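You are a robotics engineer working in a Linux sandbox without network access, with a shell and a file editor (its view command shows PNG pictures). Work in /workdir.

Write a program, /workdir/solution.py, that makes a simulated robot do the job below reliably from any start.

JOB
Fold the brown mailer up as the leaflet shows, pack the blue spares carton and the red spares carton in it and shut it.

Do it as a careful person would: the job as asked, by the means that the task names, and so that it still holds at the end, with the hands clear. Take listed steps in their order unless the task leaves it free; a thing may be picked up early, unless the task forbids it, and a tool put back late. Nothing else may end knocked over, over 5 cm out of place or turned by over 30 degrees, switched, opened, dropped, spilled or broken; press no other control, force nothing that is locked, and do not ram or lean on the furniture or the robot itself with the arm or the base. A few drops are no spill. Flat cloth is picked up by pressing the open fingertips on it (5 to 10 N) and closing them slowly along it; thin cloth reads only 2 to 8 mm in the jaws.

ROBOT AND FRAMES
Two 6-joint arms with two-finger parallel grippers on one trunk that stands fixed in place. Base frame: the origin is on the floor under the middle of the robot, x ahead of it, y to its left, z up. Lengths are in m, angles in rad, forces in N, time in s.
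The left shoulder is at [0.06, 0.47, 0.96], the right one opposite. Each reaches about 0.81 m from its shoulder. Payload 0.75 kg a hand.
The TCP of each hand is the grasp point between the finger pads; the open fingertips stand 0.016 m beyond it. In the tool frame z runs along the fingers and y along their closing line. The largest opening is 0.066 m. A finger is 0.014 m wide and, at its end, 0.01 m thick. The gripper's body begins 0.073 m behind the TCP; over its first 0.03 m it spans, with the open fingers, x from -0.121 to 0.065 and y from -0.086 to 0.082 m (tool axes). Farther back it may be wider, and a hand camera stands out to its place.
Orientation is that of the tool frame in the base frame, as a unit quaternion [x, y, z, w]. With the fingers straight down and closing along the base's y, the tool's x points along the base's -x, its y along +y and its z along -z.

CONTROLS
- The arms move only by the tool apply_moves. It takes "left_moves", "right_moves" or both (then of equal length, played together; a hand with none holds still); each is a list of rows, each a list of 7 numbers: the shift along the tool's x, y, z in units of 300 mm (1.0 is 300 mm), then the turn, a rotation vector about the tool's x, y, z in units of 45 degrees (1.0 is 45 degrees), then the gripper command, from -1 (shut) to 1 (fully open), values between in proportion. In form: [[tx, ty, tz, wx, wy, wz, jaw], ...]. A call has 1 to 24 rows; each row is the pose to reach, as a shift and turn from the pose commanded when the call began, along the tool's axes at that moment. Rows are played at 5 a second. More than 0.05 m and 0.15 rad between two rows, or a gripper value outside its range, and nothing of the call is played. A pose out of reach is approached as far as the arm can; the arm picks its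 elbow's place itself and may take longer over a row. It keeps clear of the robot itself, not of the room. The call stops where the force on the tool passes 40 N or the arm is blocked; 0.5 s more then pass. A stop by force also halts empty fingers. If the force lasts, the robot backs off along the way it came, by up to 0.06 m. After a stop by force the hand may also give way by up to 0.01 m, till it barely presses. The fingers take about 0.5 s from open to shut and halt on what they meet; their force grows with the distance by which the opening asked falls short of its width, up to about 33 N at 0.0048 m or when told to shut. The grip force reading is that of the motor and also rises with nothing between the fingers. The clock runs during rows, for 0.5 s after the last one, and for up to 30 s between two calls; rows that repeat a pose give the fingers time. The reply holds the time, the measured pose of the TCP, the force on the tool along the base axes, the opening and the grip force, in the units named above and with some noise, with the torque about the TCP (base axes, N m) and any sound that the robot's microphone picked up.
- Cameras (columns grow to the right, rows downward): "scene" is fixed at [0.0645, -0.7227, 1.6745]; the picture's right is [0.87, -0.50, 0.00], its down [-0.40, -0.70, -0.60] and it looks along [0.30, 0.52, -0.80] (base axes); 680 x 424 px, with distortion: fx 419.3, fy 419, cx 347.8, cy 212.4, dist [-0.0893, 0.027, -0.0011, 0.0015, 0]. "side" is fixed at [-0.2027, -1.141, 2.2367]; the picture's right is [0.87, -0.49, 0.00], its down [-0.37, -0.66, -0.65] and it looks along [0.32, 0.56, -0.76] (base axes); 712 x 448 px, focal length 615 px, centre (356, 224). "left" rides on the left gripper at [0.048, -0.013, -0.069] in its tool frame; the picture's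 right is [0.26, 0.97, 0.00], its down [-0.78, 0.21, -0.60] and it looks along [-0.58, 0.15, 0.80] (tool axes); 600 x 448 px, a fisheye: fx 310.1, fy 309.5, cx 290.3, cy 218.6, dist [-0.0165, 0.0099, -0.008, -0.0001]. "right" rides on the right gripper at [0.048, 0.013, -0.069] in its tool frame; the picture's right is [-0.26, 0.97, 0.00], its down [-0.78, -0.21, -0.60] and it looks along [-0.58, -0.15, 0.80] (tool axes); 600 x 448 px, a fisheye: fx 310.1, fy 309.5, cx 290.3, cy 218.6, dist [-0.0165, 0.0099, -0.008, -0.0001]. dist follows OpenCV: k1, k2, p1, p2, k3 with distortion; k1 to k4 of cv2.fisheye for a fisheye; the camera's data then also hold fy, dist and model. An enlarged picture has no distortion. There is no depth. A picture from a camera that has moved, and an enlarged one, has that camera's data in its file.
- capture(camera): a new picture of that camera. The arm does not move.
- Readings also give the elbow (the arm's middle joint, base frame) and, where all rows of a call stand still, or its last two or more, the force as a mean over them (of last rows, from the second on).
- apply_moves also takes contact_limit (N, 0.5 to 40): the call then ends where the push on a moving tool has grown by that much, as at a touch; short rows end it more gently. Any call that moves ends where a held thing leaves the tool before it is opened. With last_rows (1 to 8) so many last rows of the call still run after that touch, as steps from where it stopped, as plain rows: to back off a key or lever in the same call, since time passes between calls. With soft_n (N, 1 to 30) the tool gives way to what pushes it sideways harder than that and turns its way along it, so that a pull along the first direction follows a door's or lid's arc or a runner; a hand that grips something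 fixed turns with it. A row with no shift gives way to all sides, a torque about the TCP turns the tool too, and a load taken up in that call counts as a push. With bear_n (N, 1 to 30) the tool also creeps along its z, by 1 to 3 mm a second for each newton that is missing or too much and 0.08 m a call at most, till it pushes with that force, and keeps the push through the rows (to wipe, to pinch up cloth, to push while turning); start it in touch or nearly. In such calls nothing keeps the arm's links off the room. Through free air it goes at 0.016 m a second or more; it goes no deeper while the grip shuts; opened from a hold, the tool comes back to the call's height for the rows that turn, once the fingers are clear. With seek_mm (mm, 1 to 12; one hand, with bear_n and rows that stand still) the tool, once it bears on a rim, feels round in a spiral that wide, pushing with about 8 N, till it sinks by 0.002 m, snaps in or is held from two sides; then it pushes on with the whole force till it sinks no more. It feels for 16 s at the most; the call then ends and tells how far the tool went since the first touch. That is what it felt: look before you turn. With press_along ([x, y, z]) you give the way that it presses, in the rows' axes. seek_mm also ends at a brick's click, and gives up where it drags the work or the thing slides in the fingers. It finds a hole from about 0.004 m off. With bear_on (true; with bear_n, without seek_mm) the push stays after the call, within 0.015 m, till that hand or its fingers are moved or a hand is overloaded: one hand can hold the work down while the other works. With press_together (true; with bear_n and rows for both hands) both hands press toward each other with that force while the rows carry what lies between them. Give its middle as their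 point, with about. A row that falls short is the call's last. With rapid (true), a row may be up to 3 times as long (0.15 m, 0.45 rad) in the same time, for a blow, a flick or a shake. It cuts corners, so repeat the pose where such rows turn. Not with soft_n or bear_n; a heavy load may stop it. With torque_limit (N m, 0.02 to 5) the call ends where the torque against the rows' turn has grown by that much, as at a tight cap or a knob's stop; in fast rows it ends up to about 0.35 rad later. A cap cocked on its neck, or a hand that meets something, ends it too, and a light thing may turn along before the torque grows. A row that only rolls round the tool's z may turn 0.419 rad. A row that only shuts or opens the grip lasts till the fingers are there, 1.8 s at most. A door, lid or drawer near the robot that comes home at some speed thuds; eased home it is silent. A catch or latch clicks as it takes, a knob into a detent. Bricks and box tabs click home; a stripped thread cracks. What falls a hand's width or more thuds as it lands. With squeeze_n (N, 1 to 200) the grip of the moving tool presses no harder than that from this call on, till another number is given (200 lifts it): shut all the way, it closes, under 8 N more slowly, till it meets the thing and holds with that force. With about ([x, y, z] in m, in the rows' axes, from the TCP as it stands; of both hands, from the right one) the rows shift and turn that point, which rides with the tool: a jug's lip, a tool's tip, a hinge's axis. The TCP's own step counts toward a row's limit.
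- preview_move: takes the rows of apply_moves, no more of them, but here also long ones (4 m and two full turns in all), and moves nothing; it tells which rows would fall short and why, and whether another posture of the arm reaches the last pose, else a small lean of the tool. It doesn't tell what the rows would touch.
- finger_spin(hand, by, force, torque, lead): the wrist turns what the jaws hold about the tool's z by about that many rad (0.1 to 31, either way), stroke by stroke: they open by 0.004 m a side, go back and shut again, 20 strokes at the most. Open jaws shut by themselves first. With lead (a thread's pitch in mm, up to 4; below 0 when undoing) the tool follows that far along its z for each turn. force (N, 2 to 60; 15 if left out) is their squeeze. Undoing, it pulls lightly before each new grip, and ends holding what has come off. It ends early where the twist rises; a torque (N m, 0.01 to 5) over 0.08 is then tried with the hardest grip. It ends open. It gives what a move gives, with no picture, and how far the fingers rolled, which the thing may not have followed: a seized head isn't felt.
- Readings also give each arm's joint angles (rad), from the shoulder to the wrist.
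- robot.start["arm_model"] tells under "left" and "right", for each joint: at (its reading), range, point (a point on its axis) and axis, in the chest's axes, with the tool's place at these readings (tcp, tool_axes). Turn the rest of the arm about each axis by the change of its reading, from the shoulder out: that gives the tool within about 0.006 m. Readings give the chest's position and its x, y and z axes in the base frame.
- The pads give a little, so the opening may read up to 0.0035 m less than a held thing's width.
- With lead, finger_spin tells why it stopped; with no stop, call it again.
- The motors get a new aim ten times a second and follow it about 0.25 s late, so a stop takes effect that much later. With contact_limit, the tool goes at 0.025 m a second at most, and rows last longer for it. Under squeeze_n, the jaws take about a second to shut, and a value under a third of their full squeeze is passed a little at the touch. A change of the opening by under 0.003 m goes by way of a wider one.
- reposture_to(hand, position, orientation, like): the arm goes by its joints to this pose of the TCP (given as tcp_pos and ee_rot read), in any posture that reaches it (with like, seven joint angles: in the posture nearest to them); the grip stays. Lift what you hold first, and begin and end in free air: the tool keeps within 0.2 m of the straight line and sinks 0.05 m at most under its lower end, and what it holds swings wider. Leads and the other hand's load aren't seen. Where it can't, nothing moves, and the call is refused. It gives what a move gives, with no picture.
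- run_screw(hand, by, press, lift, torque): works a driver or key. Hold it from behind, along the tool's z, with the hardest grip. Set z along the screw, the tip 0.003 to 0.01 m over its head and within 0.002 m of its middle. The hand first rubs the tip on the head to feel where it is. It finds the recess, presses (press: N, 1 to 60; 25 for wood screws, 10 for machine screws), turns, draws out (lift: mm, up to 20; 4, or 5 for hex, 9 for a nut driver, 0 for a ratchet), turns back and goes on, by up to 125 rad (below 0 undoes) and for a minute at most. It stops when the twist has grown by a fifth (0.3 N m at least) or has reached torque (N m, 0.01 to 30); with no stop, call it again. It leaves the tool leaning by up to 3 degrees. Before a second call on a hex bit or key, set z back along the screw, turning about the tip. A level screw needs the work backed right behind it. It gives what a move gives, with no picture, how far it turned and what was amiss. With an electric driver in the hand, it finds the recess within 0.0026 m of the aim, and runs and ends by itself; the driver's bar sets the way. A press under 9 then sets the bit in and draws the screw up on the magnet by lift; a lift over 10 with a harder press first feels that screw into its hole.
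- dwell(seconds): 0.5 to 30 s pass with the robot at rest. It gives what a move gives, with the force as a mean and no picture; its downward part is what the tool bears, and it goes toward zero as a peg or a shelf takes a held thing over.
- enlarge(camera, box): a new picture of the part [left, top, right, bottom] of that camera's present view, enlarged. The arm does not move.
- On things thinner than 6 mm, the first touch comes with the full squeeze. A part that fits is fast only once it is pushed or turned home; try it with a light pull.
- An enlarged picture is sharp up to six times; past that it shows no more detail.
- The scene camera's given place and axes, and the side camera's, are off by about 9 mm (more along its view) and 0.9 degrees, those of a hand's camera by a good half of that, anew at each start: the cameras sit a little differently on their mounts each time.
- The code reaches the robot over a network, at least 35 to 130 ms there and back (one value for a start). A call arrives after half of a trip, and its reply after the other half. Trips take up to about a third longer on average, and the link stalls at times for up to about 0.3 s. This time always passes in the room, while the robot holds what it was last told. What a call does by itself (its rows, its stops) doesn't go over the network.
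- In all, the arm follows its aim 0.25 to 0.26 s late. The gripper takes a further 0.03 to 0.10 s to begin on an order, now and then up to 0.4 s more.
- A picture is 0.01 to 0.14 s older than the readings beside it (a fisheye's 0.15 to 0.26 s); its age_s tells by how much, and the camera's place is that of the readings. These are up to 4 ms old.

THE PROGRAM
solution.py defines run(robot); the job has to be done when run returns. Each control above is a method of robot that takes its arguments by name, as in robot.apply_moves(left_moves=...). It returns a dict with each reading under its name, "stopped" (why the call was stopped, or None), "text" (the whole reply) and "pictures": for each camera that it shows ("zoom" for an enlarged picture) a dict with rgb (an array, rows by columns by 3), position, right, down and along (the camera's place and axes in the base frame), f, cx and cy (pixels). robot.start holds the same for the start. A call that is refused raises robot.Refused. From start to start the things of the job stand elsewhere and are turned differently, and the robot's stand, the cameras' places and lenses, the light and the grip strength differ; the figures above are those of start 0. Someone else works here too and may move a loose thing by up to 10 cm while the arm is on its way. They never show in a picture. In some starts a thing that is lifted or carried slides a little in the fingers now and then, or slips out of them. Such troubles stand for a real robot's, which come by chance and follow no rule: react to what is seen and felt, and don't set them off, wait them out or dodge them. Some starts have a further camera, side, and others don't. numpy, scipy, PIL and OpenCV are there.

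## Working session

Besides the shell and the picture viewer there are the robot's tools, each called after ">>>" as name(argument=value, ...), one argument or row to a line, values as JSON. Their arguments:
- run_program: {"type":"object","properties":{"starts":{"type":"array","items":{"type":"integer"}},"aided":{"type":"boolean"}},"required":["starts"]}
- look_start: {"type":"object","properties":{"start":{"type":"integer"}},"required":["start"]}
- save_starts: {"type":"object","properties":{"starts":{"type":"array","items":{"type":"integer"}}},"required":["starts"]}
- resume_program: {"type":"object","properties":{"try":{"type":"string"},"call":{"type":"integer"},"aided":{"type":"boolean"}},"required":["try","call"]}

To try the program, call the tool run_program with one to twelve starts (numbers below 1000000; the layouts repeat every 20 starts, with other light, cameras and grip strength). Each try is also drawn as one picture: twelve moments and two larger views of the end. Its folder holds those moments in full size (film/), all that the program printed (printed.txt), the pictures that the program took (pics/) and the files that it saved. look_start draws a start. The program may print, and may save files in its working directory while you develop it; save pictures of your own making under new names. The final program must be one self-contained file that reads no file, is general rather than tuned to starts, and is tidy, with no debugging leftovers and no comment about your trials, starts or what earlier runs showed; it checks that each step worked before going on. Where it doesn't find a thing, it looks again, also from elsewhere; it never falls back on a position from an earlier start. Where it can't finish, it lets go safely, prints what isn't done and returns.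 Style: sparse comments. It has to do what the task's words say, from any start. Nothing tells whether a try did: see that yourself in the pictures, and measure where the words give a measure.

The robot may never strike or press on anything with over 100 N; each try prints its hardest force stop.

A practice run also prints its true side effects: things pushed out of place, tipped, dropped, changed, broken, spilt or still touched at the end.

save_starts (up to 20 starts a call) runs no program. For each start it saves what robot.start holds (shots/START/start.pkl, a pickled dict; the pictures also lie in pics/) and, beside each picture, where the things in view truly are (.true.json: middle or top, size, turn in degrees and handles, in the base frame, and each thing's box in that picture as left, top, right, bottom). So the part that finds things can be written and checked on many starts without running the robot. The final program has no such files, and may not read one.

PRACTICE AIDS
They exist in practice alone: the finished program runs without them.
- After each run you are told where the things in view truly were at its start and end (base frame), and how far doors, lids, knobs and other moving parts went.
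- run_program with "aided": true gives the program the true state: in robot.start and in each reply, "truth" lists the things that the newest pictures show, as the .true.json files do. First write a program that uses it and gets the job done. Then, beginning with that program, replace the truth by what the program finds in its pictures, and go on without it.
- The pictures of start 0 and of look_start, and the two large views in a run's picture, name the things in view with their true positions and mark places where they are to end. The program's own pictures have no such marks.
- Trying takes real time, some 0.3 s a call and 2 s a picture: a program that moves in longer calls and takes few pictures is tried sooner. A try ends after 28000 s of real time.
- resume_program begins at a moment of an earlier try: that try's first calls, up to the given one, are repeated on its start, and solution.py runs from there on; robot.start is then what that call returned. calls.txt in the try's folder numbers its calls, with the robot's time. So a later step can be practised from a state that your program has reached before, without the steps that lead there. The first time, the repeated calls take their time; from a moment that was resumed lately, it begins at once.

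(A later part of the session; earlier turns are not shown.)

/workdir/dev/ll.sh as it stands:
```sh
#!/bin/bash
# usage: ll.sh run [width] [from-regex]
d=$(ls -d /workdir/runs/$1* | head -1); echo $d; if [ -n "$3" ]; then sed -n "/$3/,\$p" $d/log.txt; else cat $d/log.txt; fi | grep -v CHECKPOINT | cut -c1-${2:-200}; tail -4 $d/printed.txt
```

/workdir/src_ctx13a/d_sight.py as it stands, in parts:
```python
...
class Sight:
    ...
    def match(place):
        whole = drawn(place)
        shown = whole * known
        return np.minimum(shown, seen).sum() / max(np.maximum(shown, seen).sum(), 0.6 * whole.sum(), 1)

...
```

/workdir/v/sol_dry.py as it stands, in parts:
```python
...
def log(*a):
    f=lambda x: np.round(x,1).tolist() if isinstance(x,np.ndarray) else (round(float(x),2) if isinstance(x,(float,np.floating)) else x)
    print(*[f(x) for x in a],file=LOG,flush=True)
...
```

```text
truly, at the start (base frame, m): brown mailer middle [0.367, 0.092, 0.741], turned -108.0 degrees; blue spares carton middle [0.489, -0.146, 0.748], turned 97.0 degrees; brown mailer inside top [0.371, 0.09, 0.743], turned -108.0 degrees; red spares carton middle [0.575, -0.145, 0.748], turned 19.0 degrees; brown mailer front wall middle [0.291, 0.117, 0.741], turned to 0.0 degrees (shut 90.0, open 0.0); brown mailer left front ear middle [0.327, 0.223, 0.741], turned to -0.0 degrees (shut 90.0, open 0.0); brown mailer left outer wall middle [0.406, 0.208, 0.741], turned to -0.0 degrees (shut 90.0, open 0.0); brown mailer left wall top middle [0.416, 0.239, 0.741], turned to -0.0 degrees (shut 90.0, open 0.0); brown mailer back wall middle [0.444, 0.066, 0.741], turned to -0.0 degrees (shut 90.0, open 0.0); brown mailer right front ear middle [0.257, 0.01, 0.741], turned to -0.0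 degrees (shut 90.0, open 0.0); brown mailer left inner wall middle [0.426, 0.269, 0.741], turned to -0.0 degrees (shut 90.0, open 0.0); brown mailer left back ear middle [0.478, 0.174, 0.741], turned to 0.0 degrees (shut 90.0, open 0.0); brown mailer right outer wall middle [0.329, -0.025, 0.741], turned to -0.0 degrees (shut 90.0, open 0.0); brown mailer right wall top middle [0.319, -0.055, 0.741], turned to -0.0 degrees (shut 90.0, open 0.0); brown mailer right back ear middle [0.407, -0.04, 0.741], turned to 0.0 degrees (shut 90.0, open 0.0); brown mailer lid middle [0.519, 0.042, 0.741], turned to -0.0 degrees (shut 90.0, open 0.0)
truly, at the end (base frame, m): brown mailer middle [0.363, 0.067, 0.741], turned -88.0 degrees; blue spares carton middle [0.352, 0.1, 0.751], turned 2.0 degrees; brown mailer inside top [0.367, 0.067, 0.743], turned -88.0 degrees; red spares carton middle [0.35, 0.034, 0.751], turned 1.0 degrees; brown mailer right wall top middle [0.365, -0.023, 0.8], turned to 81.3 degrees (shut 90.0, open 0.0); brown mailer left wall top middle [0.36, 0.157, 0.8], turned to 79.5 degrees (shut 90.0, open 0.0); brown mailer right outer wall middle [0.365, -0.026, 0.771], turned to 89.6 degrees (shut 90.0, open 0.0); brown mailer right inner wall middle [0.365, -0.019, 0.772], turned to 97.9 degrees (shut 90.0, open 0.0); brown mailer right front ear middle [0.332, -0.024, 0.772], turned to 89.5 degrees (shut 90.0, open 0.0); brown mailer right lid wing middle [0.366, -0.01, 0.777], turned to 103.3 degrees (shut 90.0, open 0.0); brown mailer left outer wall middle [0.36, 0.161, 0.771], turned to 89.6 degrees (shut 90.0, open 0.0); brown mailer right back ear middle [0.393, -0.022, 0.769], turned to 89.5 degrees (shut 90.0, open 0.0); brown mailer left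 front ear middle [0.327, 0.156, 0.772], turned to 89.4 degrees (shut 90.0, open 0.0); brown mailer left inner wall middle [0.36, 0.154, 0.773], turned to 99.6 degrees (shut 90.0, open 0.0); brown mailer left lid wing middle [0.361, 0.146, 0.776], turned to 99.9 degrees (shut 90.0, open 0.0); brown mailer left back ear middle [0.388, 0.158, 0.769], turned to 89.5 degrees (shut 90.0, open 0.0)
truly, parts that move: brown mailer front wall turns from 90 (shut) to 0 (open) degrees: 0 at the start, 0 to 146.9 on the way, 82.5 at the end; brown mailer left front ear turns from 90 (shut) to 0 (open) degrees: -0 at the start, -27.9 to 165.6 on the way, 89.4 at the end; brown mailer left outer wall turns from 90 (shut) to 0 (open) degrees: -0 at the start, -0 to 90.6 on the way, 89.6 at the end; brown mailer left wall top turns from 90 (shut) to 0 (open) degrees: -0 at the start, -0.6 to 88.5 on the way, 79.5 at the end; brown mailer back wall turns from 90 (shut) to 0 (open) degrees: -0 at the start, -0 to 144.6 on the way, 91.3 at the end; brown mailer right front ear turns from 90 (shut) to 0 (open) degrees: -0 at the start, -27.9 to 169.8 on the way, 89.5 at the end; brown mailer left inner wall turns from 90 (shut) to 0 (open) degrees: -0 at the start, -0.3 to 108.3 on the way, 99.6 at the end; brown mailer left back ear turns from 90 (shut) to 0 (open) degrees: 0 at the start, -18.7 to 166.4 on the way, 89.5 at the end
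The mailer is folded, packed and shut.

start 610: the program ran to its end; ended at 983 s after 353 calls; force stops 0; side effects: none; picture: runs/075_start610/film.png
truly, at the start (base frame, m): brown mailer middle [0.32, -0.004, 0.741], turned -104.0 degrees; blue spares carton middle [0.668, -0.161, 0.748], turned 6.0 degrees; brown mailer inside top [0.324, -0.005, 0.743], turned -104.0 degrees; red spares carton middle [0.494, -0.201, 0.748], turned 148.0 degrees; brown mailer left outer wall middle [0.349, 0.115, 0.741], turned to -0.0 degrees (shut 90.0, open 0.0); brown mailer left back ear middle [0.424, 0.086, 0.741], turned to 0.0 degrees (shut 90.0, open 0.0); brown mailer left wall top middle [0.357, 0.146, 0.741], turned to -0.0 degrees (shut 90.0, open 0.0); brown mailer back wall middle [0.398, -0.024, 0.741], turned to -0.0 degrees (shut 90.0, open 0.0); brown mailer left front ear middle [0.27, 0.124, 0.741], turned to -0.0 degrees (shut 90.0, open 0.0); brown mailer front wall middle [0.242, 0.015, 0.741], turned to 0.0 degrees (shut 90.0, open 0.0); brown mailer left inner wall middle [0.365, 0.177, 0.741], turned to -0.0 degrees (shut 90.0, open 0.0); brown mailer left lid wing middle [0.5, 0.057, 0.741], turned to 0.0 degrees (shut 90.0, open 0.0); brown mailer lid middle [0.474, -0.043, 0.741], turned to -0.0 degrees (shut 90.0, open 0.0); brown mailer right outer wall middle [0.29, -0.123, 0.741], turned to -0.0 degrees (shut 90.0, open 0.0); brown mailer right back ear middle [0.369, -0.132, 0.741], turned to 0.0 degrees (shut 90.0, open 0.0); brown mailer right inner wall middle [0.275, -0.185, 0.741], turned to -0.0 degrees (shut 90.0, open 0.0)
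truly, at the end (base frame, m): brown mailer middle [0.371, 0.076, 0.741], turned -88.0 degrees; blue spares carton middle [0.36, 0.044, 0.751], turned 3.0 degrees; brown mailer inside top [0.375, 0.076, 0.743], turned -88.0 degrees; red spares carton middle [0.357, 0.109, 0.751], turned -178.0 degrees; brown mailer left wall top middle [0.368, 0.166, 0.8], turned to 79.7 degrees (shut 90.0, open 0.0); brown mailer right wall top middle [0.373, -0.014, 0.8], turned to 79.8 degrees (shut 90.0, open 0.0); brown mailer left outer wall middle [0.368, 0.17, 0.771], turned to 89.6 degrees (shut 90.0, open 0.0); brown mailer left front ear middle [0.335, 0.165, 0.772], turned to 89.5 degrees (shut 90.0, open 0.0); brown mailer right outer wall middle [0.373, -0.017, 0.771], turned to 89.6 degrees (shut 90.0, open 0.0); brown mailer left inner wall middle [0.368, 0.163, 0.773], turned to 99.4 degrees (shut 90.0, open 0.0); brown mailer left lid wing middle [0.369, 0.155, 0.776], turned to 99.8 degrees (shut 90.0, open 0.0); brown mailer right front ear middle [0.34, -0.015, 0.772], turned to 89.4 degrees (shut 90.0, open 0.0); brown mailer right inner wall middle [0.373, -0.01, 0.773], turned to 99.4 degrees (shut 90.0, open 0.0); brown mailer right lid wing middle [0.374, -0.001, 0.777], turned to 103.3 degrees (shut 90.0, open 0.0); brown mailer left back ear middle [0.396, 0.167, 0.769], turned to 89.5 degrees (shut 90.0, open 0.0); brown mailer right back ear middle [0.402, -0.013, 0.769], turned to 89.5 degrees (shut 90.0, open 0.0)
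truly, parts that move: brown mailer left outer wall turns from 90 (shut) to 0 (open) degrees: -0 at the start, -0 to 90.7 on the way, 89.6 at the end; brown mailer left back ear turns from 90 (shut) to 0 (open) degrees: 0 at the start, -20.7 to 163.1 on the way, 89.5 at the end; brown mailer left wall top turns from 90 (shut) to 0 (open) degrees: -0 at the start, -1.6 to 81.3 on the way, 79.7 at the end; brown mailer back wall turns from 90 (shut) to 0 (open) degrees: -0 at the start, -0 to 145.4 on the way, 91.3 at the end; brown mailer left front ear turns from 90 (shut) to 0 (open) degrees: -0 at the start, -27.9 to 167 on the way, 89.5 at the end; brown mailer front wall turns from 90 (shut) to 0 (open) degrees: 0 at the start, 0 to 146.9 on the way, 82.4 at the end; brown mailer left inner wall turns from 90 (shut) to 0 (open) degrees: -0 at the start, -1.3 to 111.3 on the way, 99.4 at the end; brown mailer left lid wing turns from 90 (shut) to 0 (open) degrees: 0 at the start, 0 to 172 on the way, 99.8 at the end
The mailer is folded, packed and shut.

start 611: the program ran to its end; ended at 964 s after 337 calls; force stops 0; side effects: none; picture: runs/075_start611/film.png
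truly, at the start (base frame, m): brown mailer middle [0.382, 0.07, 0.741], turned -108.0 degrees; blue spares carton middle [0.423, -0.163, 0.748], turned -91.0 degrees; brown mailer inside top [0.385, 0.069, 0.743], turned -108.0 degrees; red spares carton middle [0.667, -0.187, 0.748], turned 58.0 degrees; brown mailer front wall middle [0.306, 0.095, 0.741], turned to 0.0 degrees (shut 90.0, open 0.0); brown mailer left front ear middle [0.342, 0.201, 0.741], turned to -0.0 degrees (shut 90.0, open 0.0); brown mailer right front ear middle [0.271, -0.012, 0.741], turned to -0.0 degrees (shut 90.0, open 0.0); brown mailer back wall middle [0.458, 0.045, 0.741], turned to -0.0 degrees (shut 90.0, open 0.0); brown mailer left outer wall middle [0.42, 0.186, 0.741], turned to -0.0 degrees (shut 90.0, open 0.0); brown mailer right outer wall middle [0.343, -0.046, 0.741], turned to -0.0 degrees (shut 90.0, open 0.0); brown mailer left wall top middle [0.43, 0.217, 0.741], turned to -0.0 degrees (shut 90.0, open 0.0); brown mailer right wall top middle [0.333, -0.077, 0.741], turned to -0.0 degrees (shut 90.0, open 0.0); brown mailer left back ear middle [0.492, 0.152, 0.741], turned to 0.0 degrees (shut 90.0, open 0.0); brown mailer right back ear middle [0.422, -0.062, 0.741], turned to 0.0 degrees (shut 90.0, open 0.0); brown mailer left inner wall middle [0.44, 0.247, 0.741], turned to -0.0 degrees (shut 90.0, open 0.0); brown mailer right inner wall middle [0.323, -0.107, 0.741], turned to -0.0 degrees (shut 90.0, open 0.0)
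truly, at the end (base frame, m): brown mailer middle [0.37, 0.077, 0.741], turned -88.0 degrees; blue spares carton middle [0.356, 0.109, 0.751], turned 2.0 degrees; brown mailer inside top [0.374, 0.077, 0.743], turned -88.0 degrees; red spares carton middle [0.361, 0.043, 0.751], turned 4.0 degrees; brown mailer left wall top middle [0.367, 0.167, 0.8], turned to 79.3 degrees (shut 90.0, open 0.0); brown mailer right wall top middle [0.373, -0.013, 0.8], turned to 80.1 degrees (shut 90.0, open 0.0); brown mailer left outer wall middle [0.367, 0.17, 0.771], turned to 89.6 degrees (shut 90.0, open 0.0); brown mailer left front ear middle [0.334, 0.166, 0.772], turned to 89.5 degrees (shut 90.0, open 0.0); brown mailer left inner wall middle [0.367, 0.163, 0.773], turned to 99.9 degrees (shut 90.0, open 0.0); brown mailer right outer wall middle [0.373, -0.017, 0.771], turned to 89.6 degrees (shut 90.0, open 0.0); brown mailer left lid wing middle [0.368, 0.155, 0.776], turned to 100.2 degrees (shut 90.0, open 0.0); brown mailer right inner wall middle [0.373, -0.01, 0.772], turned to 99.1 degrees (shut 90.0, open 0.0); brown mailer right front ear middle [0.34, -0.014, 0.772], turned to 89.4 degrees (shut 90.0, open 0.0); brown mailer right lid wing middle [0.373, 0.0, 0.777], turned to 103.3 degrees (shut 90.0, open 0.0); brown mailer left back ear middle [0.395, 0.168, 0.769], turned to 89.5 degrees (shut 90.0, open 0.0); brown mailer right back ear middle [0.401, -0.012, 0.769], turned to 89.5 degrees (shut 90.0, open 0.0)
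truly, parts that move: brown mailer front wall turns from 90 (shut) to 0 (open) degrees: 0 at the start, 0 to 147 on the way, 82.5 at the end; brown mailer left front ear turns from 90 (shut) to 0 (open) degrees: -0 at the start, -27.9 to 168.1 on the way, 89.5 at the end; brown mailer right front ear turns from 90 (shut) to 0 (open) degrees: -0 at the start, -27.9 to 169.8 on the way, 89.4 at the end; brown mailer back wall turns from 90 (shut) to 0 (open) degrees: -0 at the start, -0 to 144.1 on the way, 91.3 at the end; brown mailer left outer wall turns from 90 (shut) to 0 (open) degrees: -0 at the start, -0.1 to 90.7 on the way, 89.6 at the end; brown mailer right outer wall turns from 90 (shut) to 0 (open) degrees: -0 at the start, -0.7 to 90.7 on the way, 89.6 at the end; brown mailer left wall top turns from 90 (shut) to 0 (open) degrees: -0 at the start, -0.4 to 81.1 on the way, 79.3 at the end; brown mailer right wall top turns from 90 (shut) to 0 (open) degrees: -0 at the start, -0.9 to 86.3 on the way, 80.1 at the end
The mailer is folded, packed and shut.

start 613: the program ran to its end; ended at 1013 s after 357 calls; force stops 0; side effects: none; picture: runs/075_start613/film.png
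truly, at the start (base frame, m): brown mailer middle [0.317, 0.032, 0.741], turned -78.0 degrees; blue spares carton middle [0.61, -0.04, 0.748], turned 20.0 degrees; brown mailer inside top [0.32, 0.033, 0.743], turned -78.0 degrees; red spares carton middle [0.58, -0.141, 0.748], turned -134.0 degrees; brown mailer left back ear middle [0.37, 0.158, 0.741], turned to 0.0 degrees (shut 90.0, open 0.0); brown mailer left lid wing middle [0.451, 0.166, 0.741], turned to 0.0 degrees (shut 90.0, open 0.0); brown mailer left outer wall middle [0.291, 0.152, 0.741], turned to -0.0 degrees (shut 90.0, open 0.0); brown mailer left wall top middle [0.284, 0.183, 0.741], turned to -0.0 degrees (shut 90.0, open 0.0); brown mailer left inner wall middle [0.278, 0.214, 0.741], turned to -0.0 degrees (shut 90.0, open 0.0); brown mailer back wall middle [0.395, 0.049, 0.741], turned to -0.0 degrees (shut 90.0, open 0.0); brown mailer lid middle [0.472, 0.065, 0.741], turned to -0.0 degrees (shut 90.0, open 0.0); brown mailer left front ear middle [0.216, 0.125, 0.741], turned to -0.0 degrees (shut 90.0, open 0.0); brown mailer tuck flap middle [0.546, 0.081, 0.741], turned to -0.0 degrees (shut 90.0, open 0.0); brown mailer front wall middle [0.238, 0.015, 0.741], turned to 0.0 degrees (shut 90.0, open 0.0); brown mailer right back ear middle [0.417, -0.061, 0.741], turned to 0.0 degrees (shut 90.0, open 0.0); brown mailer right lid wing middle [0.494, -0.035, 0.741], turned to 0.0 degrees (shut 90.0, open 0.0)
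truly, at the end (base frame, m): brown mailer middle [0.373, 0.054, 0.741], turned -88.0 degrees; blue spares carton middle [0.361, 0.019, 0.751], turned 3.0 degrees; brown mailer inside top [0.377, 0.054, 0.743], turned -88.0 degrees; red spares carton middle [0.358, 0.085, 0.751], turned -177.0 degrees; brown mailer right wall top middle [0.376, -0.037, 0.8], turned to 80.0 degrees (shut 90.0, open 0.0); brown mailer left wall top middle [0.369, 0.144, 0.8], turned to 79.9 degrees (shut 90.0, open 0.0); brown mailer right outer wall middle [0.376, -0.04, 0.771], turned to 89.6 degrees (shut 90.0, open 0.0); brown mailer right front ear middle [0.343, -0.038, 0.772], turned to 89.5 degrees (shut 90.0, open 0.0); brown mailer right inner wall middle [0.376, -0.033, 0.772], turned to 99.2 degrees (shut 90.0, open 0.0); brown mailer right lid wing middle [0.377, -0.023, 0.777], turned to 103.3 degrees (shut 90.0, open 0.0); brown mailer right back ear middle [0.405, -0.035, 0.769], turned to 89.5 degrees (shut 90.0, open 0.0); brown mailer left outer wall middle [0.369, 0.147, 0.771], turned to 89.6 degrees (shut 90.0, open 0.0); brown mailer left front ear middle [0.336, 0.142, 0.772], turned to 89.5 degrees (shut 90.0, open 0.0); brown mailer left inner wall middle [0.369, 0.14, 0.773], turned to 99.3 degrees (shut 90.0, open 0.0); brown mailer left lid wing middle [0.371, 0.132, 0.776], turned to 100.2 degrees (shut 90.0, open 0.0); brown mailer left back ear middle [0.397, 0.145, 0.769], turned to 89.5 degrees (shut 90.0, open 0.0)
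truly, parts that move: brown mailer left back ear turns from 90 (shut) to 0 (open) degrees: 0 at the start, -16.5 to 161.1 on the way, 89.5 at the end; brown mailer left lid wing turns from 90 (shut) to 0 (open) degrees: 0 at the start, 0 to 172 on the way, 100.2 at the end; brown mailer left outer wall turns from 90 (shut) to 0 (open) degrees: -0 at the start, -0 to 90.6 on the way, 89.6 at the end; brown mailer left wall top turns from 90 (shut) to 0 (open) degrees: -0 at the start, -1.4 to 88.1 on the way, 79.9 at the end; brown mailer left inner wall turns from 90 (shut) to 0 (open) degrees: -0 at the start, -1 to 101 on the way, 99.3 at the end; brown mailer back wall turns from 90 (shut) to 0 (open) degrees: -0 at the start, -0 to 143.8 on the way, 91.3 at the end; brown mailer lid turns from 90 (shut) to 0 (open) degrees: -0 at the start, -1.8 to 91.4 on the way, 91.3 at the end; brown mailer left front ear turns from 90 (shut) to 0 (open) degrees: -0 at the start, -34 to 164.5 on the way, 89.5 at the end
The mailer is folded, packed and shut.
```

```bash
cd /workdir; cp solution.py /workdir/final_075.py; ls runs/075_start604; ls runs/075_start604/film; grep -n -i "stop" runs/075_start604/calls.txt | head; grep -n -i "stop" runs/075_start609/calls.txt | head; head -c 1500 runs/075_start604/calls.txt; tail -c 1200 runs/075_start604/printed.txt
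```

```text
calls.txt
film
film.png
pics
printed.txt
solution.py
00_0s.png
01_45s.png
02_82s.png
03_125s.png
04_180s.png
05_258s.png
06_323s.png
07_463s.png
08_650s.png
09_802s.png
10_944s.png
11_1058s.png
1 2.5 s reposture_to
2 4.1 s reposture_to
3 7.1 s apply_moves
4 7.2 s capture
5 7.7 s capture
6 10.7 s apply_moves
7 10.8 s capture
8 11.3 s capture
9 14.2 s apply_moves
10 14.2 s capture
11 14.7 s capture
12 18.3 s apply_moves
13 18.4 s capture
14 19.0 s capture
15 21.9 s apply_moves
16 22.0 s capture
17 22.5 s capture
18 25.5 s apply_moves
19 25.6 s capture
20 27.2 s capture
21 31.9 s apply_moves
22 31.9 s capture
23 32.5 s capture
24 44.5 s apply_moves
25 44.6 s capture
26 44.8 s capture
27 50.7 s apply_moves
28 50.7 s capture
29 52.4 s apply_moves
30 54.4 s apply_moves
31 57.2 s apply_moves
32 59.1 s apply_moves
33 60.8 s apply_moves
34 60.9 s capture
35 65.1 s apply_moves
36 65.1 s capture
37 65.3 s capture
38 70.8 s apply_moves
39 73.3 s apply_moves
40 74.7 s apply_moves
41 76.1 s apply_moves
42 78.5 s apply_moves
43 82.5 s apply_moves
44 83.2 s reposture_to
45 84.7 s apply_moves
46 87.1 s apply_moves
47 91.0 s apply_moves
48 91.8 s reposture_to
49 93.0 s apply_moves
50 93.0 s capture
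51 93.2 s capture
52 98.9 s apply_moves
53 101.3 s apply_moves
54 104.5 s apply_moves
55 106.6 s apply_moves
56 111.8 s apply_moves
57 111.8 s capture
58 112.0 s capture
59 118.3 s apply_moves
60 120.8 s apply_moves
61 122.6 s apply_moves
62 124.7 s apply_moves
63 129.8 s apply_moves
64 129.8 s capture
65 130.0 s capture
66 135.6 s apply_moves
67 135.7 s capture
68 141.0 s apply_moves
69 142.8 s apply_moves
70 148.4 s apply_moves
71 151.0 s apply_moves
72 155.0 s apply_moves
73 155.0 s capThe mailer is folded, packed and shut.
```

View /workdir/runs/075_start604/film.png

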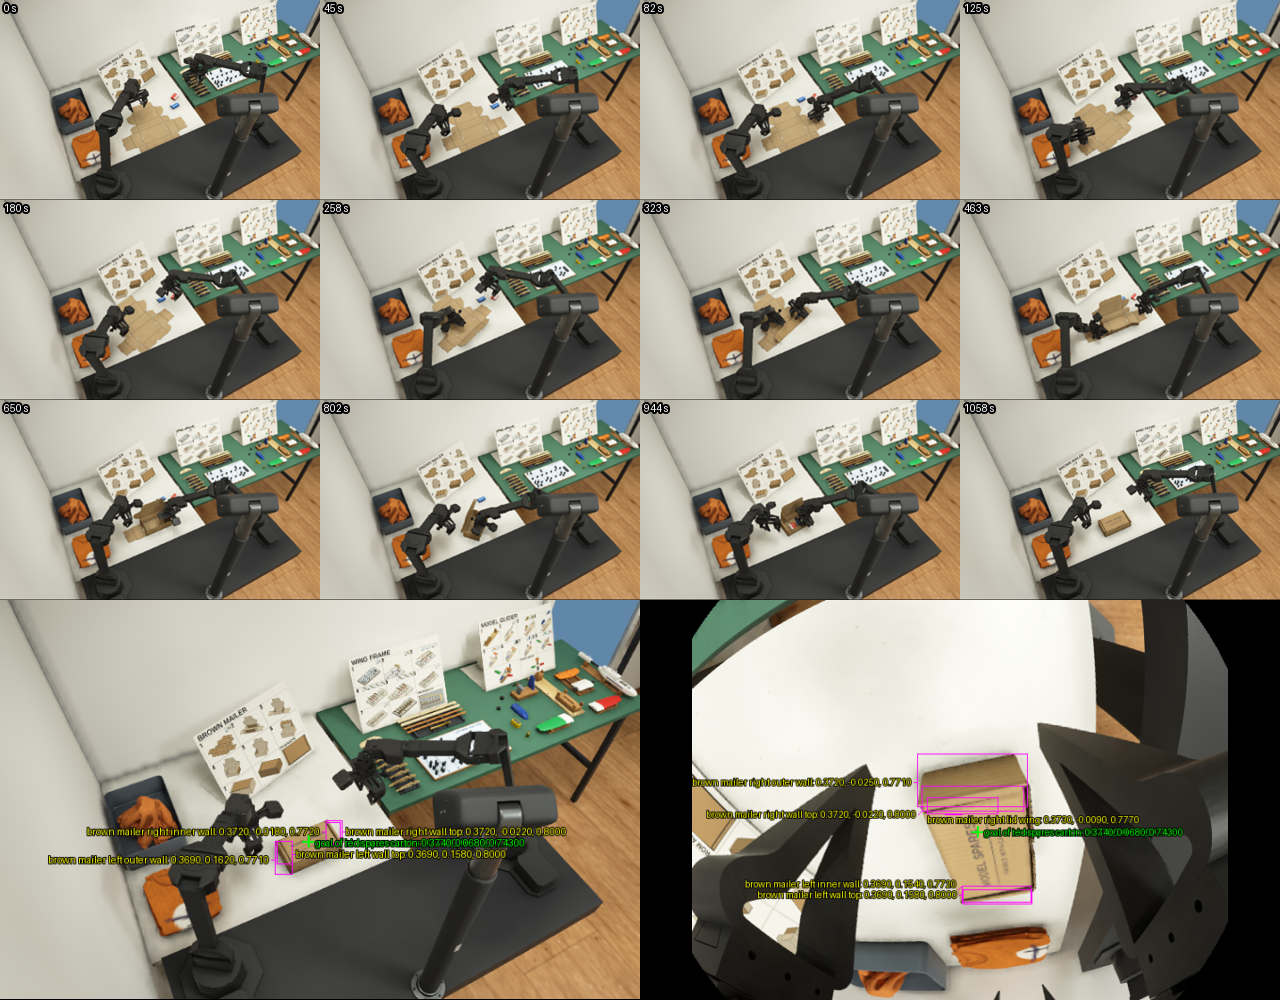

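```bash
cd /workdir; cat > dev/ends.py <<'E'
import sys,glob,cv2,numpy as np,os
T=[]
for d in sorted(glob.glob('/workdir/runs/%s_*'%sys.argv[1])):
    row=[]
    for s in('left','right'):
        f=sorted(glob.glob(d+'/pics/*_%s.png'%s),key=lambda p:int(os.path.basename(p).split('_')[0]))[-1]
        im=cv2.imread(f)[110:340,190:420].copy(); row.append(im)
    im=np.hstack(row); cv2.putText(im,d[-3:],(5,20),0,.7,(0,0,255),2); T.append(im)
while len(T)%3: T.append(np.zeros_like(T[0]))
cv2.imwrite('/workdir/v/m.png',np.vstack([np.hstack(T[k:k+3]) for k in range(0,len(T),3)]))
E
python3 dev/ends.py 075
```

```text
(no output)
```

View /workdir/v/m.png

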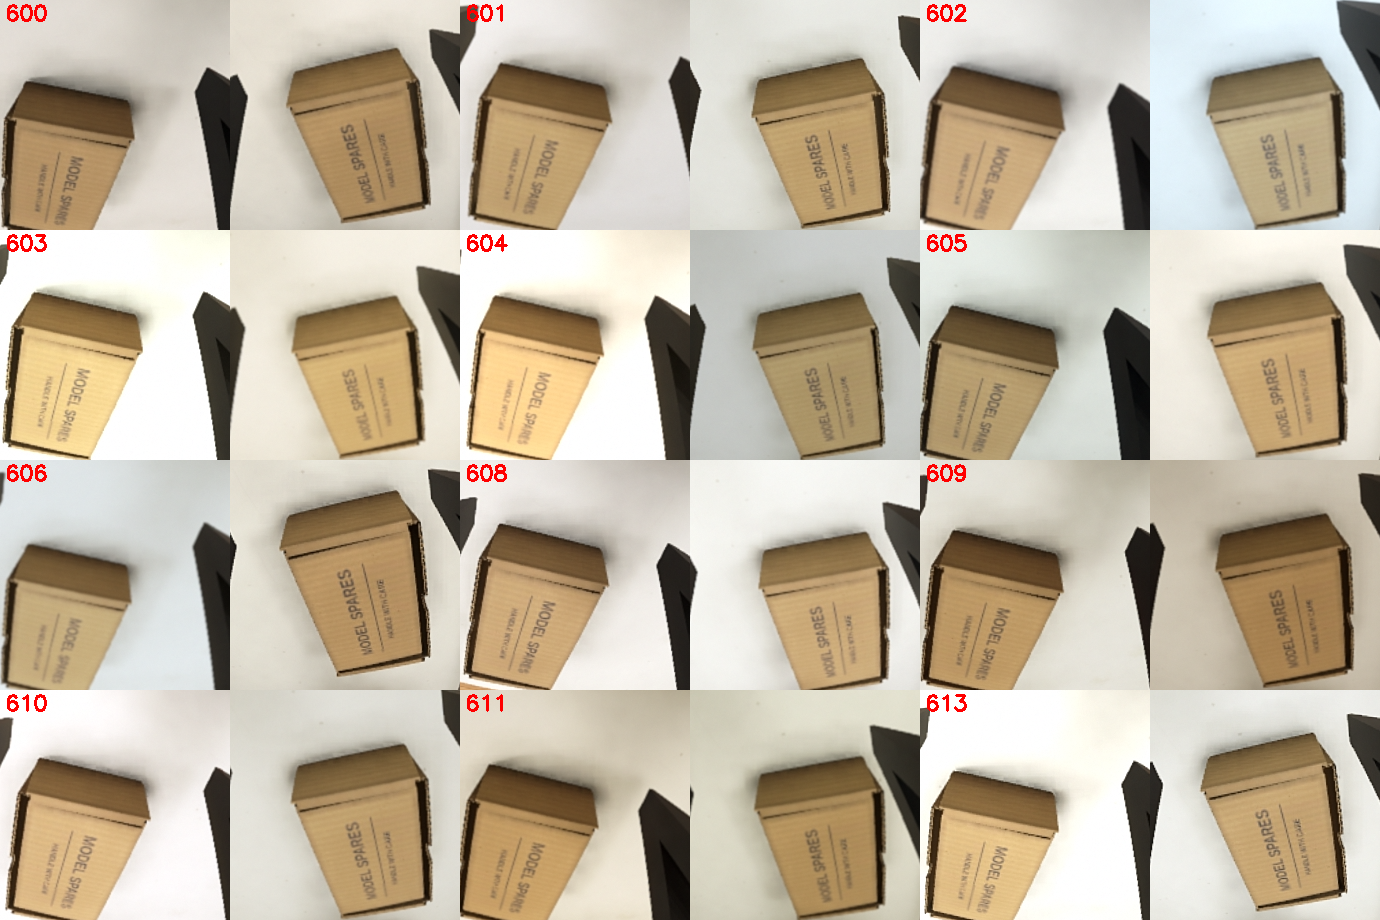

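```bash
cd /workdir; for d in runs/070_* runs/069_*; do echo -n "$(basename $d): "; grep -E "wing flat|  w[0-9]+ (in|free|down) " $d/log.txt | sed -E 's/.* (wing flat|in|free|down) .* F=([0-9]+).*/\1:\2/' | cut -c1-14 | tr '\n' ' '; echo; done
```

```text
070_start405:    w094 wing f    w099 wing f    w102 in l [    w104 free l    w105 down l 
070_start406:    w107 wing f    w112 wing f    w115 in l [    w117 free l    w118 down l 
070_start407:    w093 wing f    w098 wing f    w101 in l [    w103 free l    w104 down l 
070_start408:    w118 wing f    w123 wing f    w126 in l [    w128 free l    w129 down l 
070_start412:    w107 wing f    w112 wing f    w115 in l [    w117 free l    w118 down l 
070_start414:    w116 wing f    w121 wing f    w124 in l [    w126 free l    w127 down l 
070_start415:    w103 wing f    w108 wing f    w111 in l [    w113 free l    w114 down l 
070_start416:    w108 wing f    w113 wing f    w116 in l [    w118 free l    w119 down l 
070_start417:    w122 wing f    w127 wing f    w130 in l [    w132 free l    w133 down l 
070_start418:    w102 wing f    w107 wing f    w110 in l [    w112 free l    w113 down l 
070_start419:    w094 wing f    w099 wing f    w102 in l [    w104 free l    w105 down l 
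070_start434: 
069_start300:    w096 wing f    w101 wing f    w104 in l [    w106 free l    w107 down l 
069_start301:    w088 wing f    w093 wing f    w096 in l [    w098 free l    w099 down l 
069_start302:    w107 wing f    w112 wing f    w115 in l [    w117 free l    w118 down l 
069_start303:    w107 wing f    w112 wing f    w115 in l [    w117 free l    w118 down l 
069_start304:    w098 wing f    w103 wing f    w106 in l [    w108 free l    w109 down l 
069_start306:    w111 wing f    w116 wing f    w119 in l [    w121 free l    w122 down l 
069_start309:    w091 wing f    w096 wing f    w099 in l [    w101 free l    w102 down l 
069_start310:    w098 wing f    w103 wing f    w106 in l [    w108 free l    w109 down l 
069_start311:    w103 wing f    w108 wing f    w111 in l [    w113 free l    w114 down l 
069_start313:    w103 wing f    w108 wing f    w111 in l [    w113 free l    w114 down l 
069_start314: 
069_start337: 
```

```bash
cd /workdir; dev/ll.sh 070_start405 230 '== lock_right' | grep -v "^   c[0-9]\|detour" | head -90
```

```text
/workdir/runs/070_start405
== lock_right
## o058 227 OK 0.84 at [381, 61, 2] moved [0, 0, 0]  B=84 F=88 Lid=11 T=-4 lBE=93 lFE=97 rBE=92 rFE=98
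 > shift [370.0, 60.0, 0.0]
## o061 236 OK 0.85 at [368, 60, 0] moved [-2, 0, 0]  B=84 F=88 Lid=11 T=-4 lBE=93 lFE=96 rBE=92 rFE=98
## o062 240 OK 0.83 at [368, 60, 0] moved [0, 0, 0]  B=83 F=88 Lid=11 T=-3 lBE=95 lFE=96 rBE=92 rFE=98
 > lift_side -1
   w062 touch r [-23.7, -222.7, -0.3] e [-1.7, 0.2, -0.8] w 0.0 g 25.2 
   w063 stroke r [-24.0, -164.9, 100.8] e [-2.0, 0.2, -0.4] w 0.0 g 25.2 
## o064 248 OK 0.82 at [368, 60, 0] moved [0, 0, 0]  B=83 F=88 Lid=11 lBE=95 lFE=97 rBE=92 rFE=98 rO=19 rTp=3
 > roll_side -1
   w065 outer up r [-13.1, -106.5, 85.0] e [-3.7, -1.2, -1.7] w 41.6 g 0.0 
   w066 over r [-8.7, -75.5, 59.0] e [-0.6, -1.6, -1.6] w 42.1 g 0.1 
 > pinch_side -1
   TEXT 257 stopped in row 17 (right hand): the held thing left the tool; the commanded pose is now the measured one
   w067 astride r [-13.8, -87.0, 21.5] e [0.2, -2.0, -0.5] w 22.9 g 0.7 
   TEXT 262 stopped in row 9 (right hand): the held thing left the tool; the commanded pose is now the measured one
   TEXT 263 heard: click
   w068 pinch r [-15.1, -92.4, 8.0] e [-1.1, -2.6, -5.0] w 10.8 g 1.4 
## o069 272 OK 0.79 at [364, 60, -1] moved [-5, 0, -1]  B=83 F=88 Lid=11 lBE=93 lFE=96
== lock_left
## o070 276 OK 0.78 at [363, 60, -1] moved [-1, 0, 0]  B=83 F=88 Lid=11 lBE=92 lFE=97
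 > lift_side 1
   w070 touch l [-23.8, 222.0, 0.2] e [-1.8, -1.0, -0.3] w 0.0 g 23.1 
   w071 stroke l [-23.5, 165.9, 101.7] e [-1.5, 0.8, 0.5] w 0.0 g 23.0 
## o072 285 OK 0.80 at [363, 61, -1] moved [0, 0, 0]  B=83 F=88 Lid=12 T=-3 lBE=93 lFE=97 lO=20
 > roll_side 1
   w073 outer up l [-11.3, 107.8, 86.1] e [-1.7, 1.5, -1.1] w 41.6 g 0.0 
   w074 over l [-8.3, 76.6, 58.1] e [-0.2, 2.7, -2.5] w 42.0 g 0.1 
 > pinch_side 1
   w075 astride l [-14.8, 81.0, 23.3] e [-0.8, -4.0, 1.3] w 20.9 g 8.0 
   TEXT 296 stopped in row 4 (left hand): the held thing left the tool; the commanded pose is now the measured one
   TEXT 299 heard: click
   w076 pinch l [-15.2, 92.6, 9.5] e [-1.2, 2.9, -3.5] w 10.5 g 0.3 
## o077 306 OK 0.75 at [359, 62, -1] moved [-3, 1, 0]  B=84 F=88 Lid=11 T=-3
== pack
 > shift [350.0, 70.0, 785.4]
## o080 316 OK 0.80 at [352, 69, 44] moved [2, -1, -1]  B=84 Lid=10
 > stow blue 6.58 32
   w082 grasp r [43.9, -301.2, 5.1] e [0.3, -1.1, 0.1] w 38.3 g 33.0 
   w083 carry r [-7.0, 29.8, 7.5] e [-1.7, -2.2, -2.5] w 38.3 g 33.2 
## o085 333 OK 0.77 at [352, 68, 44] moved [0, 0, 0]  B=85 Lid=9
 > stow red 0.63 -32.0
   w087 grasp r [-14.8, -242.0, 4.3] e [0.5, -2.1, -0.7] w 34.7 g 33.4 
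   w088 carry r [-9.4, -32.7, 7.1] e [-4.1, -0.7, -2.9] w 34.7 g 33.0 
## o090 350 OK 0.77 at [352, 68, 44] moved [0, 0, 0]  B=84 Lid=9
== turn_in_wing
 > shift [375.0, 60.0, 139.6]
## o091 359 OK 0.72 at [373, 61, 8] moved [-2, 1, 0]  B=84 Lid=10
## o092 363 OK 0.77 at [372, 60, 8] moved [-1, -1, 0]  B=84 Lid=10
 > fold_wing 1
   w093 wing l [45.9, 77.0, 114.1] e [2.2, 2.9, -1.1] w 49.6 g 0.2 
   w094 wing flat l [44.6, 59.5, 117.3] e [0.7, 5.5, -3.9] w 5.4 g 21.0 
## o095 375 OK 0.70 at [374, 59, 7] moved [2, -1, -1]  B=88 Lid=10 lW=102
== shut
## o096 380 OK 0.72 at [371, 60, 8] moved [-3, 0, 1]  B=87 Lid=10 lW=100
## o097 384 OK 0.68 at [371, 60, 8] moved [0, 0, 0]  B=86 Lid=14 lW=99
 > fold_wing -1
   w098 wing r [45.7, -76.3, 115.1] e [3.4, -2.2, 0.1] w 50.0 g 0.4 
   w099 wing flat r [45.7, -61.2, 117.2] e [3.3, -7.2, -3.8] w 4.9 g 32.9 
## o100 395 OK 0.82 at [370, 67, 7] moved [-2, 7, -1]  B=92 Lid=35 T=3 lW=102 rW=172
 > tuck_in 1 118
   w101 tuck l [9.2, -29.5, 128.5] e [2.1, 2.3, 3.2] w 60.4 g 2.2 
    holder r [16.3, -57.6, 105.5] e [3.3, -3.6, -3.1] w 4.4 g 33.3 
   w102 in l [-9.5, -28.0, 87.0] e [2.2, -0.3, 2.3] w 60.4 g 2.2 
    holder r [-1.5, -56.8, 81.8] e [4.3, -2.8, -2.5] w 4.4 g 33.1 
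## o103 406 OK 0.81 at [372, 74, 6] moved [2, 6, -1]  B=92 Lid=67 T=99 lW=102 rW=172
 > shut_lid 1
   w104 free l [-16.5, 1.7, 91.7] e [-2.3, -2.4, 0.2] w 0.1 g 25.3 
   w105 down l [-27.5, 5.6, 59.6] e [2.4, 1.7, -1.6] w 0.1 g 25.7 
## o106 419 OK 0.73 at [363, 59, 5] moved [-9, -15, 0]  B=90 Lid=84 T=78 lW=102 rW=101
DONE t 953.4 calls 419
```

```bash
cd /workdir; python3 - <<'E'
import glob,re
for d in sorted(glob.glob('runs/07[04]_*')+glob.glob('runs/06[49]_*')):
    o=[]
    for l in open(d+'/log.txt'):
        m=re.match(r'\s+w\d+ (\S+(?: flat)?) .* F=(\d+)',l)
        if m and m.group(1) in('wing flat','in','free','down','pinch','right'): o.append('%s:%s'%(m.group(1)[:5],m.group(2)))
        m=re.match(r'\s+w\d+ down .*( T=\d+)',l)
        if m: o.append(m.group(1))
    print(d[5:],' '.join(o))
E
```

```text
064_start101 right:93 pinch:87 pinch:88 pinch:88 wing :88 wing :88 wing :88 wing :88 in:88 free:83 down:83  T=88
064_start102 right:93 pinch:88 pinch:88 pinch:88 wing :88 wing :88 in:88 free:86 down:86  T=88
064_start103 right:93 pinch:87 pinch:87 wing :89 wing :88 in:88 free:83 down:82  T=88
064_start104 right:93 pinch:87 pinch:87 wing :89 wing :88 in:88 free:86 down:85  T=88
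064_start106 right:93 pinch:87 pinch:87 pinch:87 wing :89 wing :88 in:88 free:82 down:82  T=88
064_start108 right:93 pinch:88 pinch:88
064_start111 right:93 pinch:87 pinch:87 pinch:87 pinch:87 wing :88 wing :88 in:88 free:83 down:83  T=88
064_start112 right:93 pinch:87 pinch:87 pinch:87 pinch:87 pinch:87 pinch:87
064_start114 right:93 pinch:87 pinch:87 wing :88 wing :88 in:88 free:82 down:82  T=88
064_start117 right:93 pinch:88 pinch:88 pinch:88 pinch:88 wing :88 wing :88 in:88 free:83 down:83  T=88
069_start300 
069_start301 
069_start302 
069_start303 
069_start304 
069_start306 
069_start309 
069_start310 
069_start311 
069_start313 
069_start314 
069_start337 
070_start405 
070_start406 
070_start407 
070_start408 
070_start412 
070_start414 
070_start415 
070_start416 
070_start417 
070_start418 
070_start419 
070_start434 
074_start505 right:93 pinch:87 pinch:87 pinch:87 pinch:87 pinch:87 wing :88 wing :88 in:88 free:85 down:83  T=88
074_start506 right:93 pinch:88 pinch:88 pinch:88 wing :88 wing :88 in:88 free:82 down:82  T=88
074_start507 right:93 pinch:88 pinch:88 pinch:88 pinch:88 pinch:88 wing :89 wing :88 in:88 free:86 down:85  T=88
074_start508 right:93 pinch:87 pinch:88 wing :89 wing :89 in:88 free:83 down:83  T=88
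074_start512 right:93 pinch:89 pinch:89 pinch:89 wing :89 wing :88 in:88 free:86 down:85  T=88
074_start514 right:93 pinch:87 pinch:87 pinch:87 wing :89 wing :88 in:88 free:84 down:84  T=88
074_start515 right:93 pinch:88 pinch:88 wing :89 wing :89 in:89 free:83 down:83  T=88
074_start516 right:93 pinch:88 pinch:88 pinch:88 pinch:88 wing :88 wing :88 in:88 free:83 down:83  T=88
074_start517 right:93 pinch:87 pinch:87 pinch:87 pinch:87 wing :89 wing :88 in:88 free:83
074_start518 right:93 pinch:86 pinch:86 pinch:86 pinch:86 wing :89 wing :88 in:88 free:83 down:83  T=88
074_start519 right:93 pinch:88 pinch:87 pinch:87 wing :88 wing :88 in:88 in:88 free:83 down:83  T=88
```

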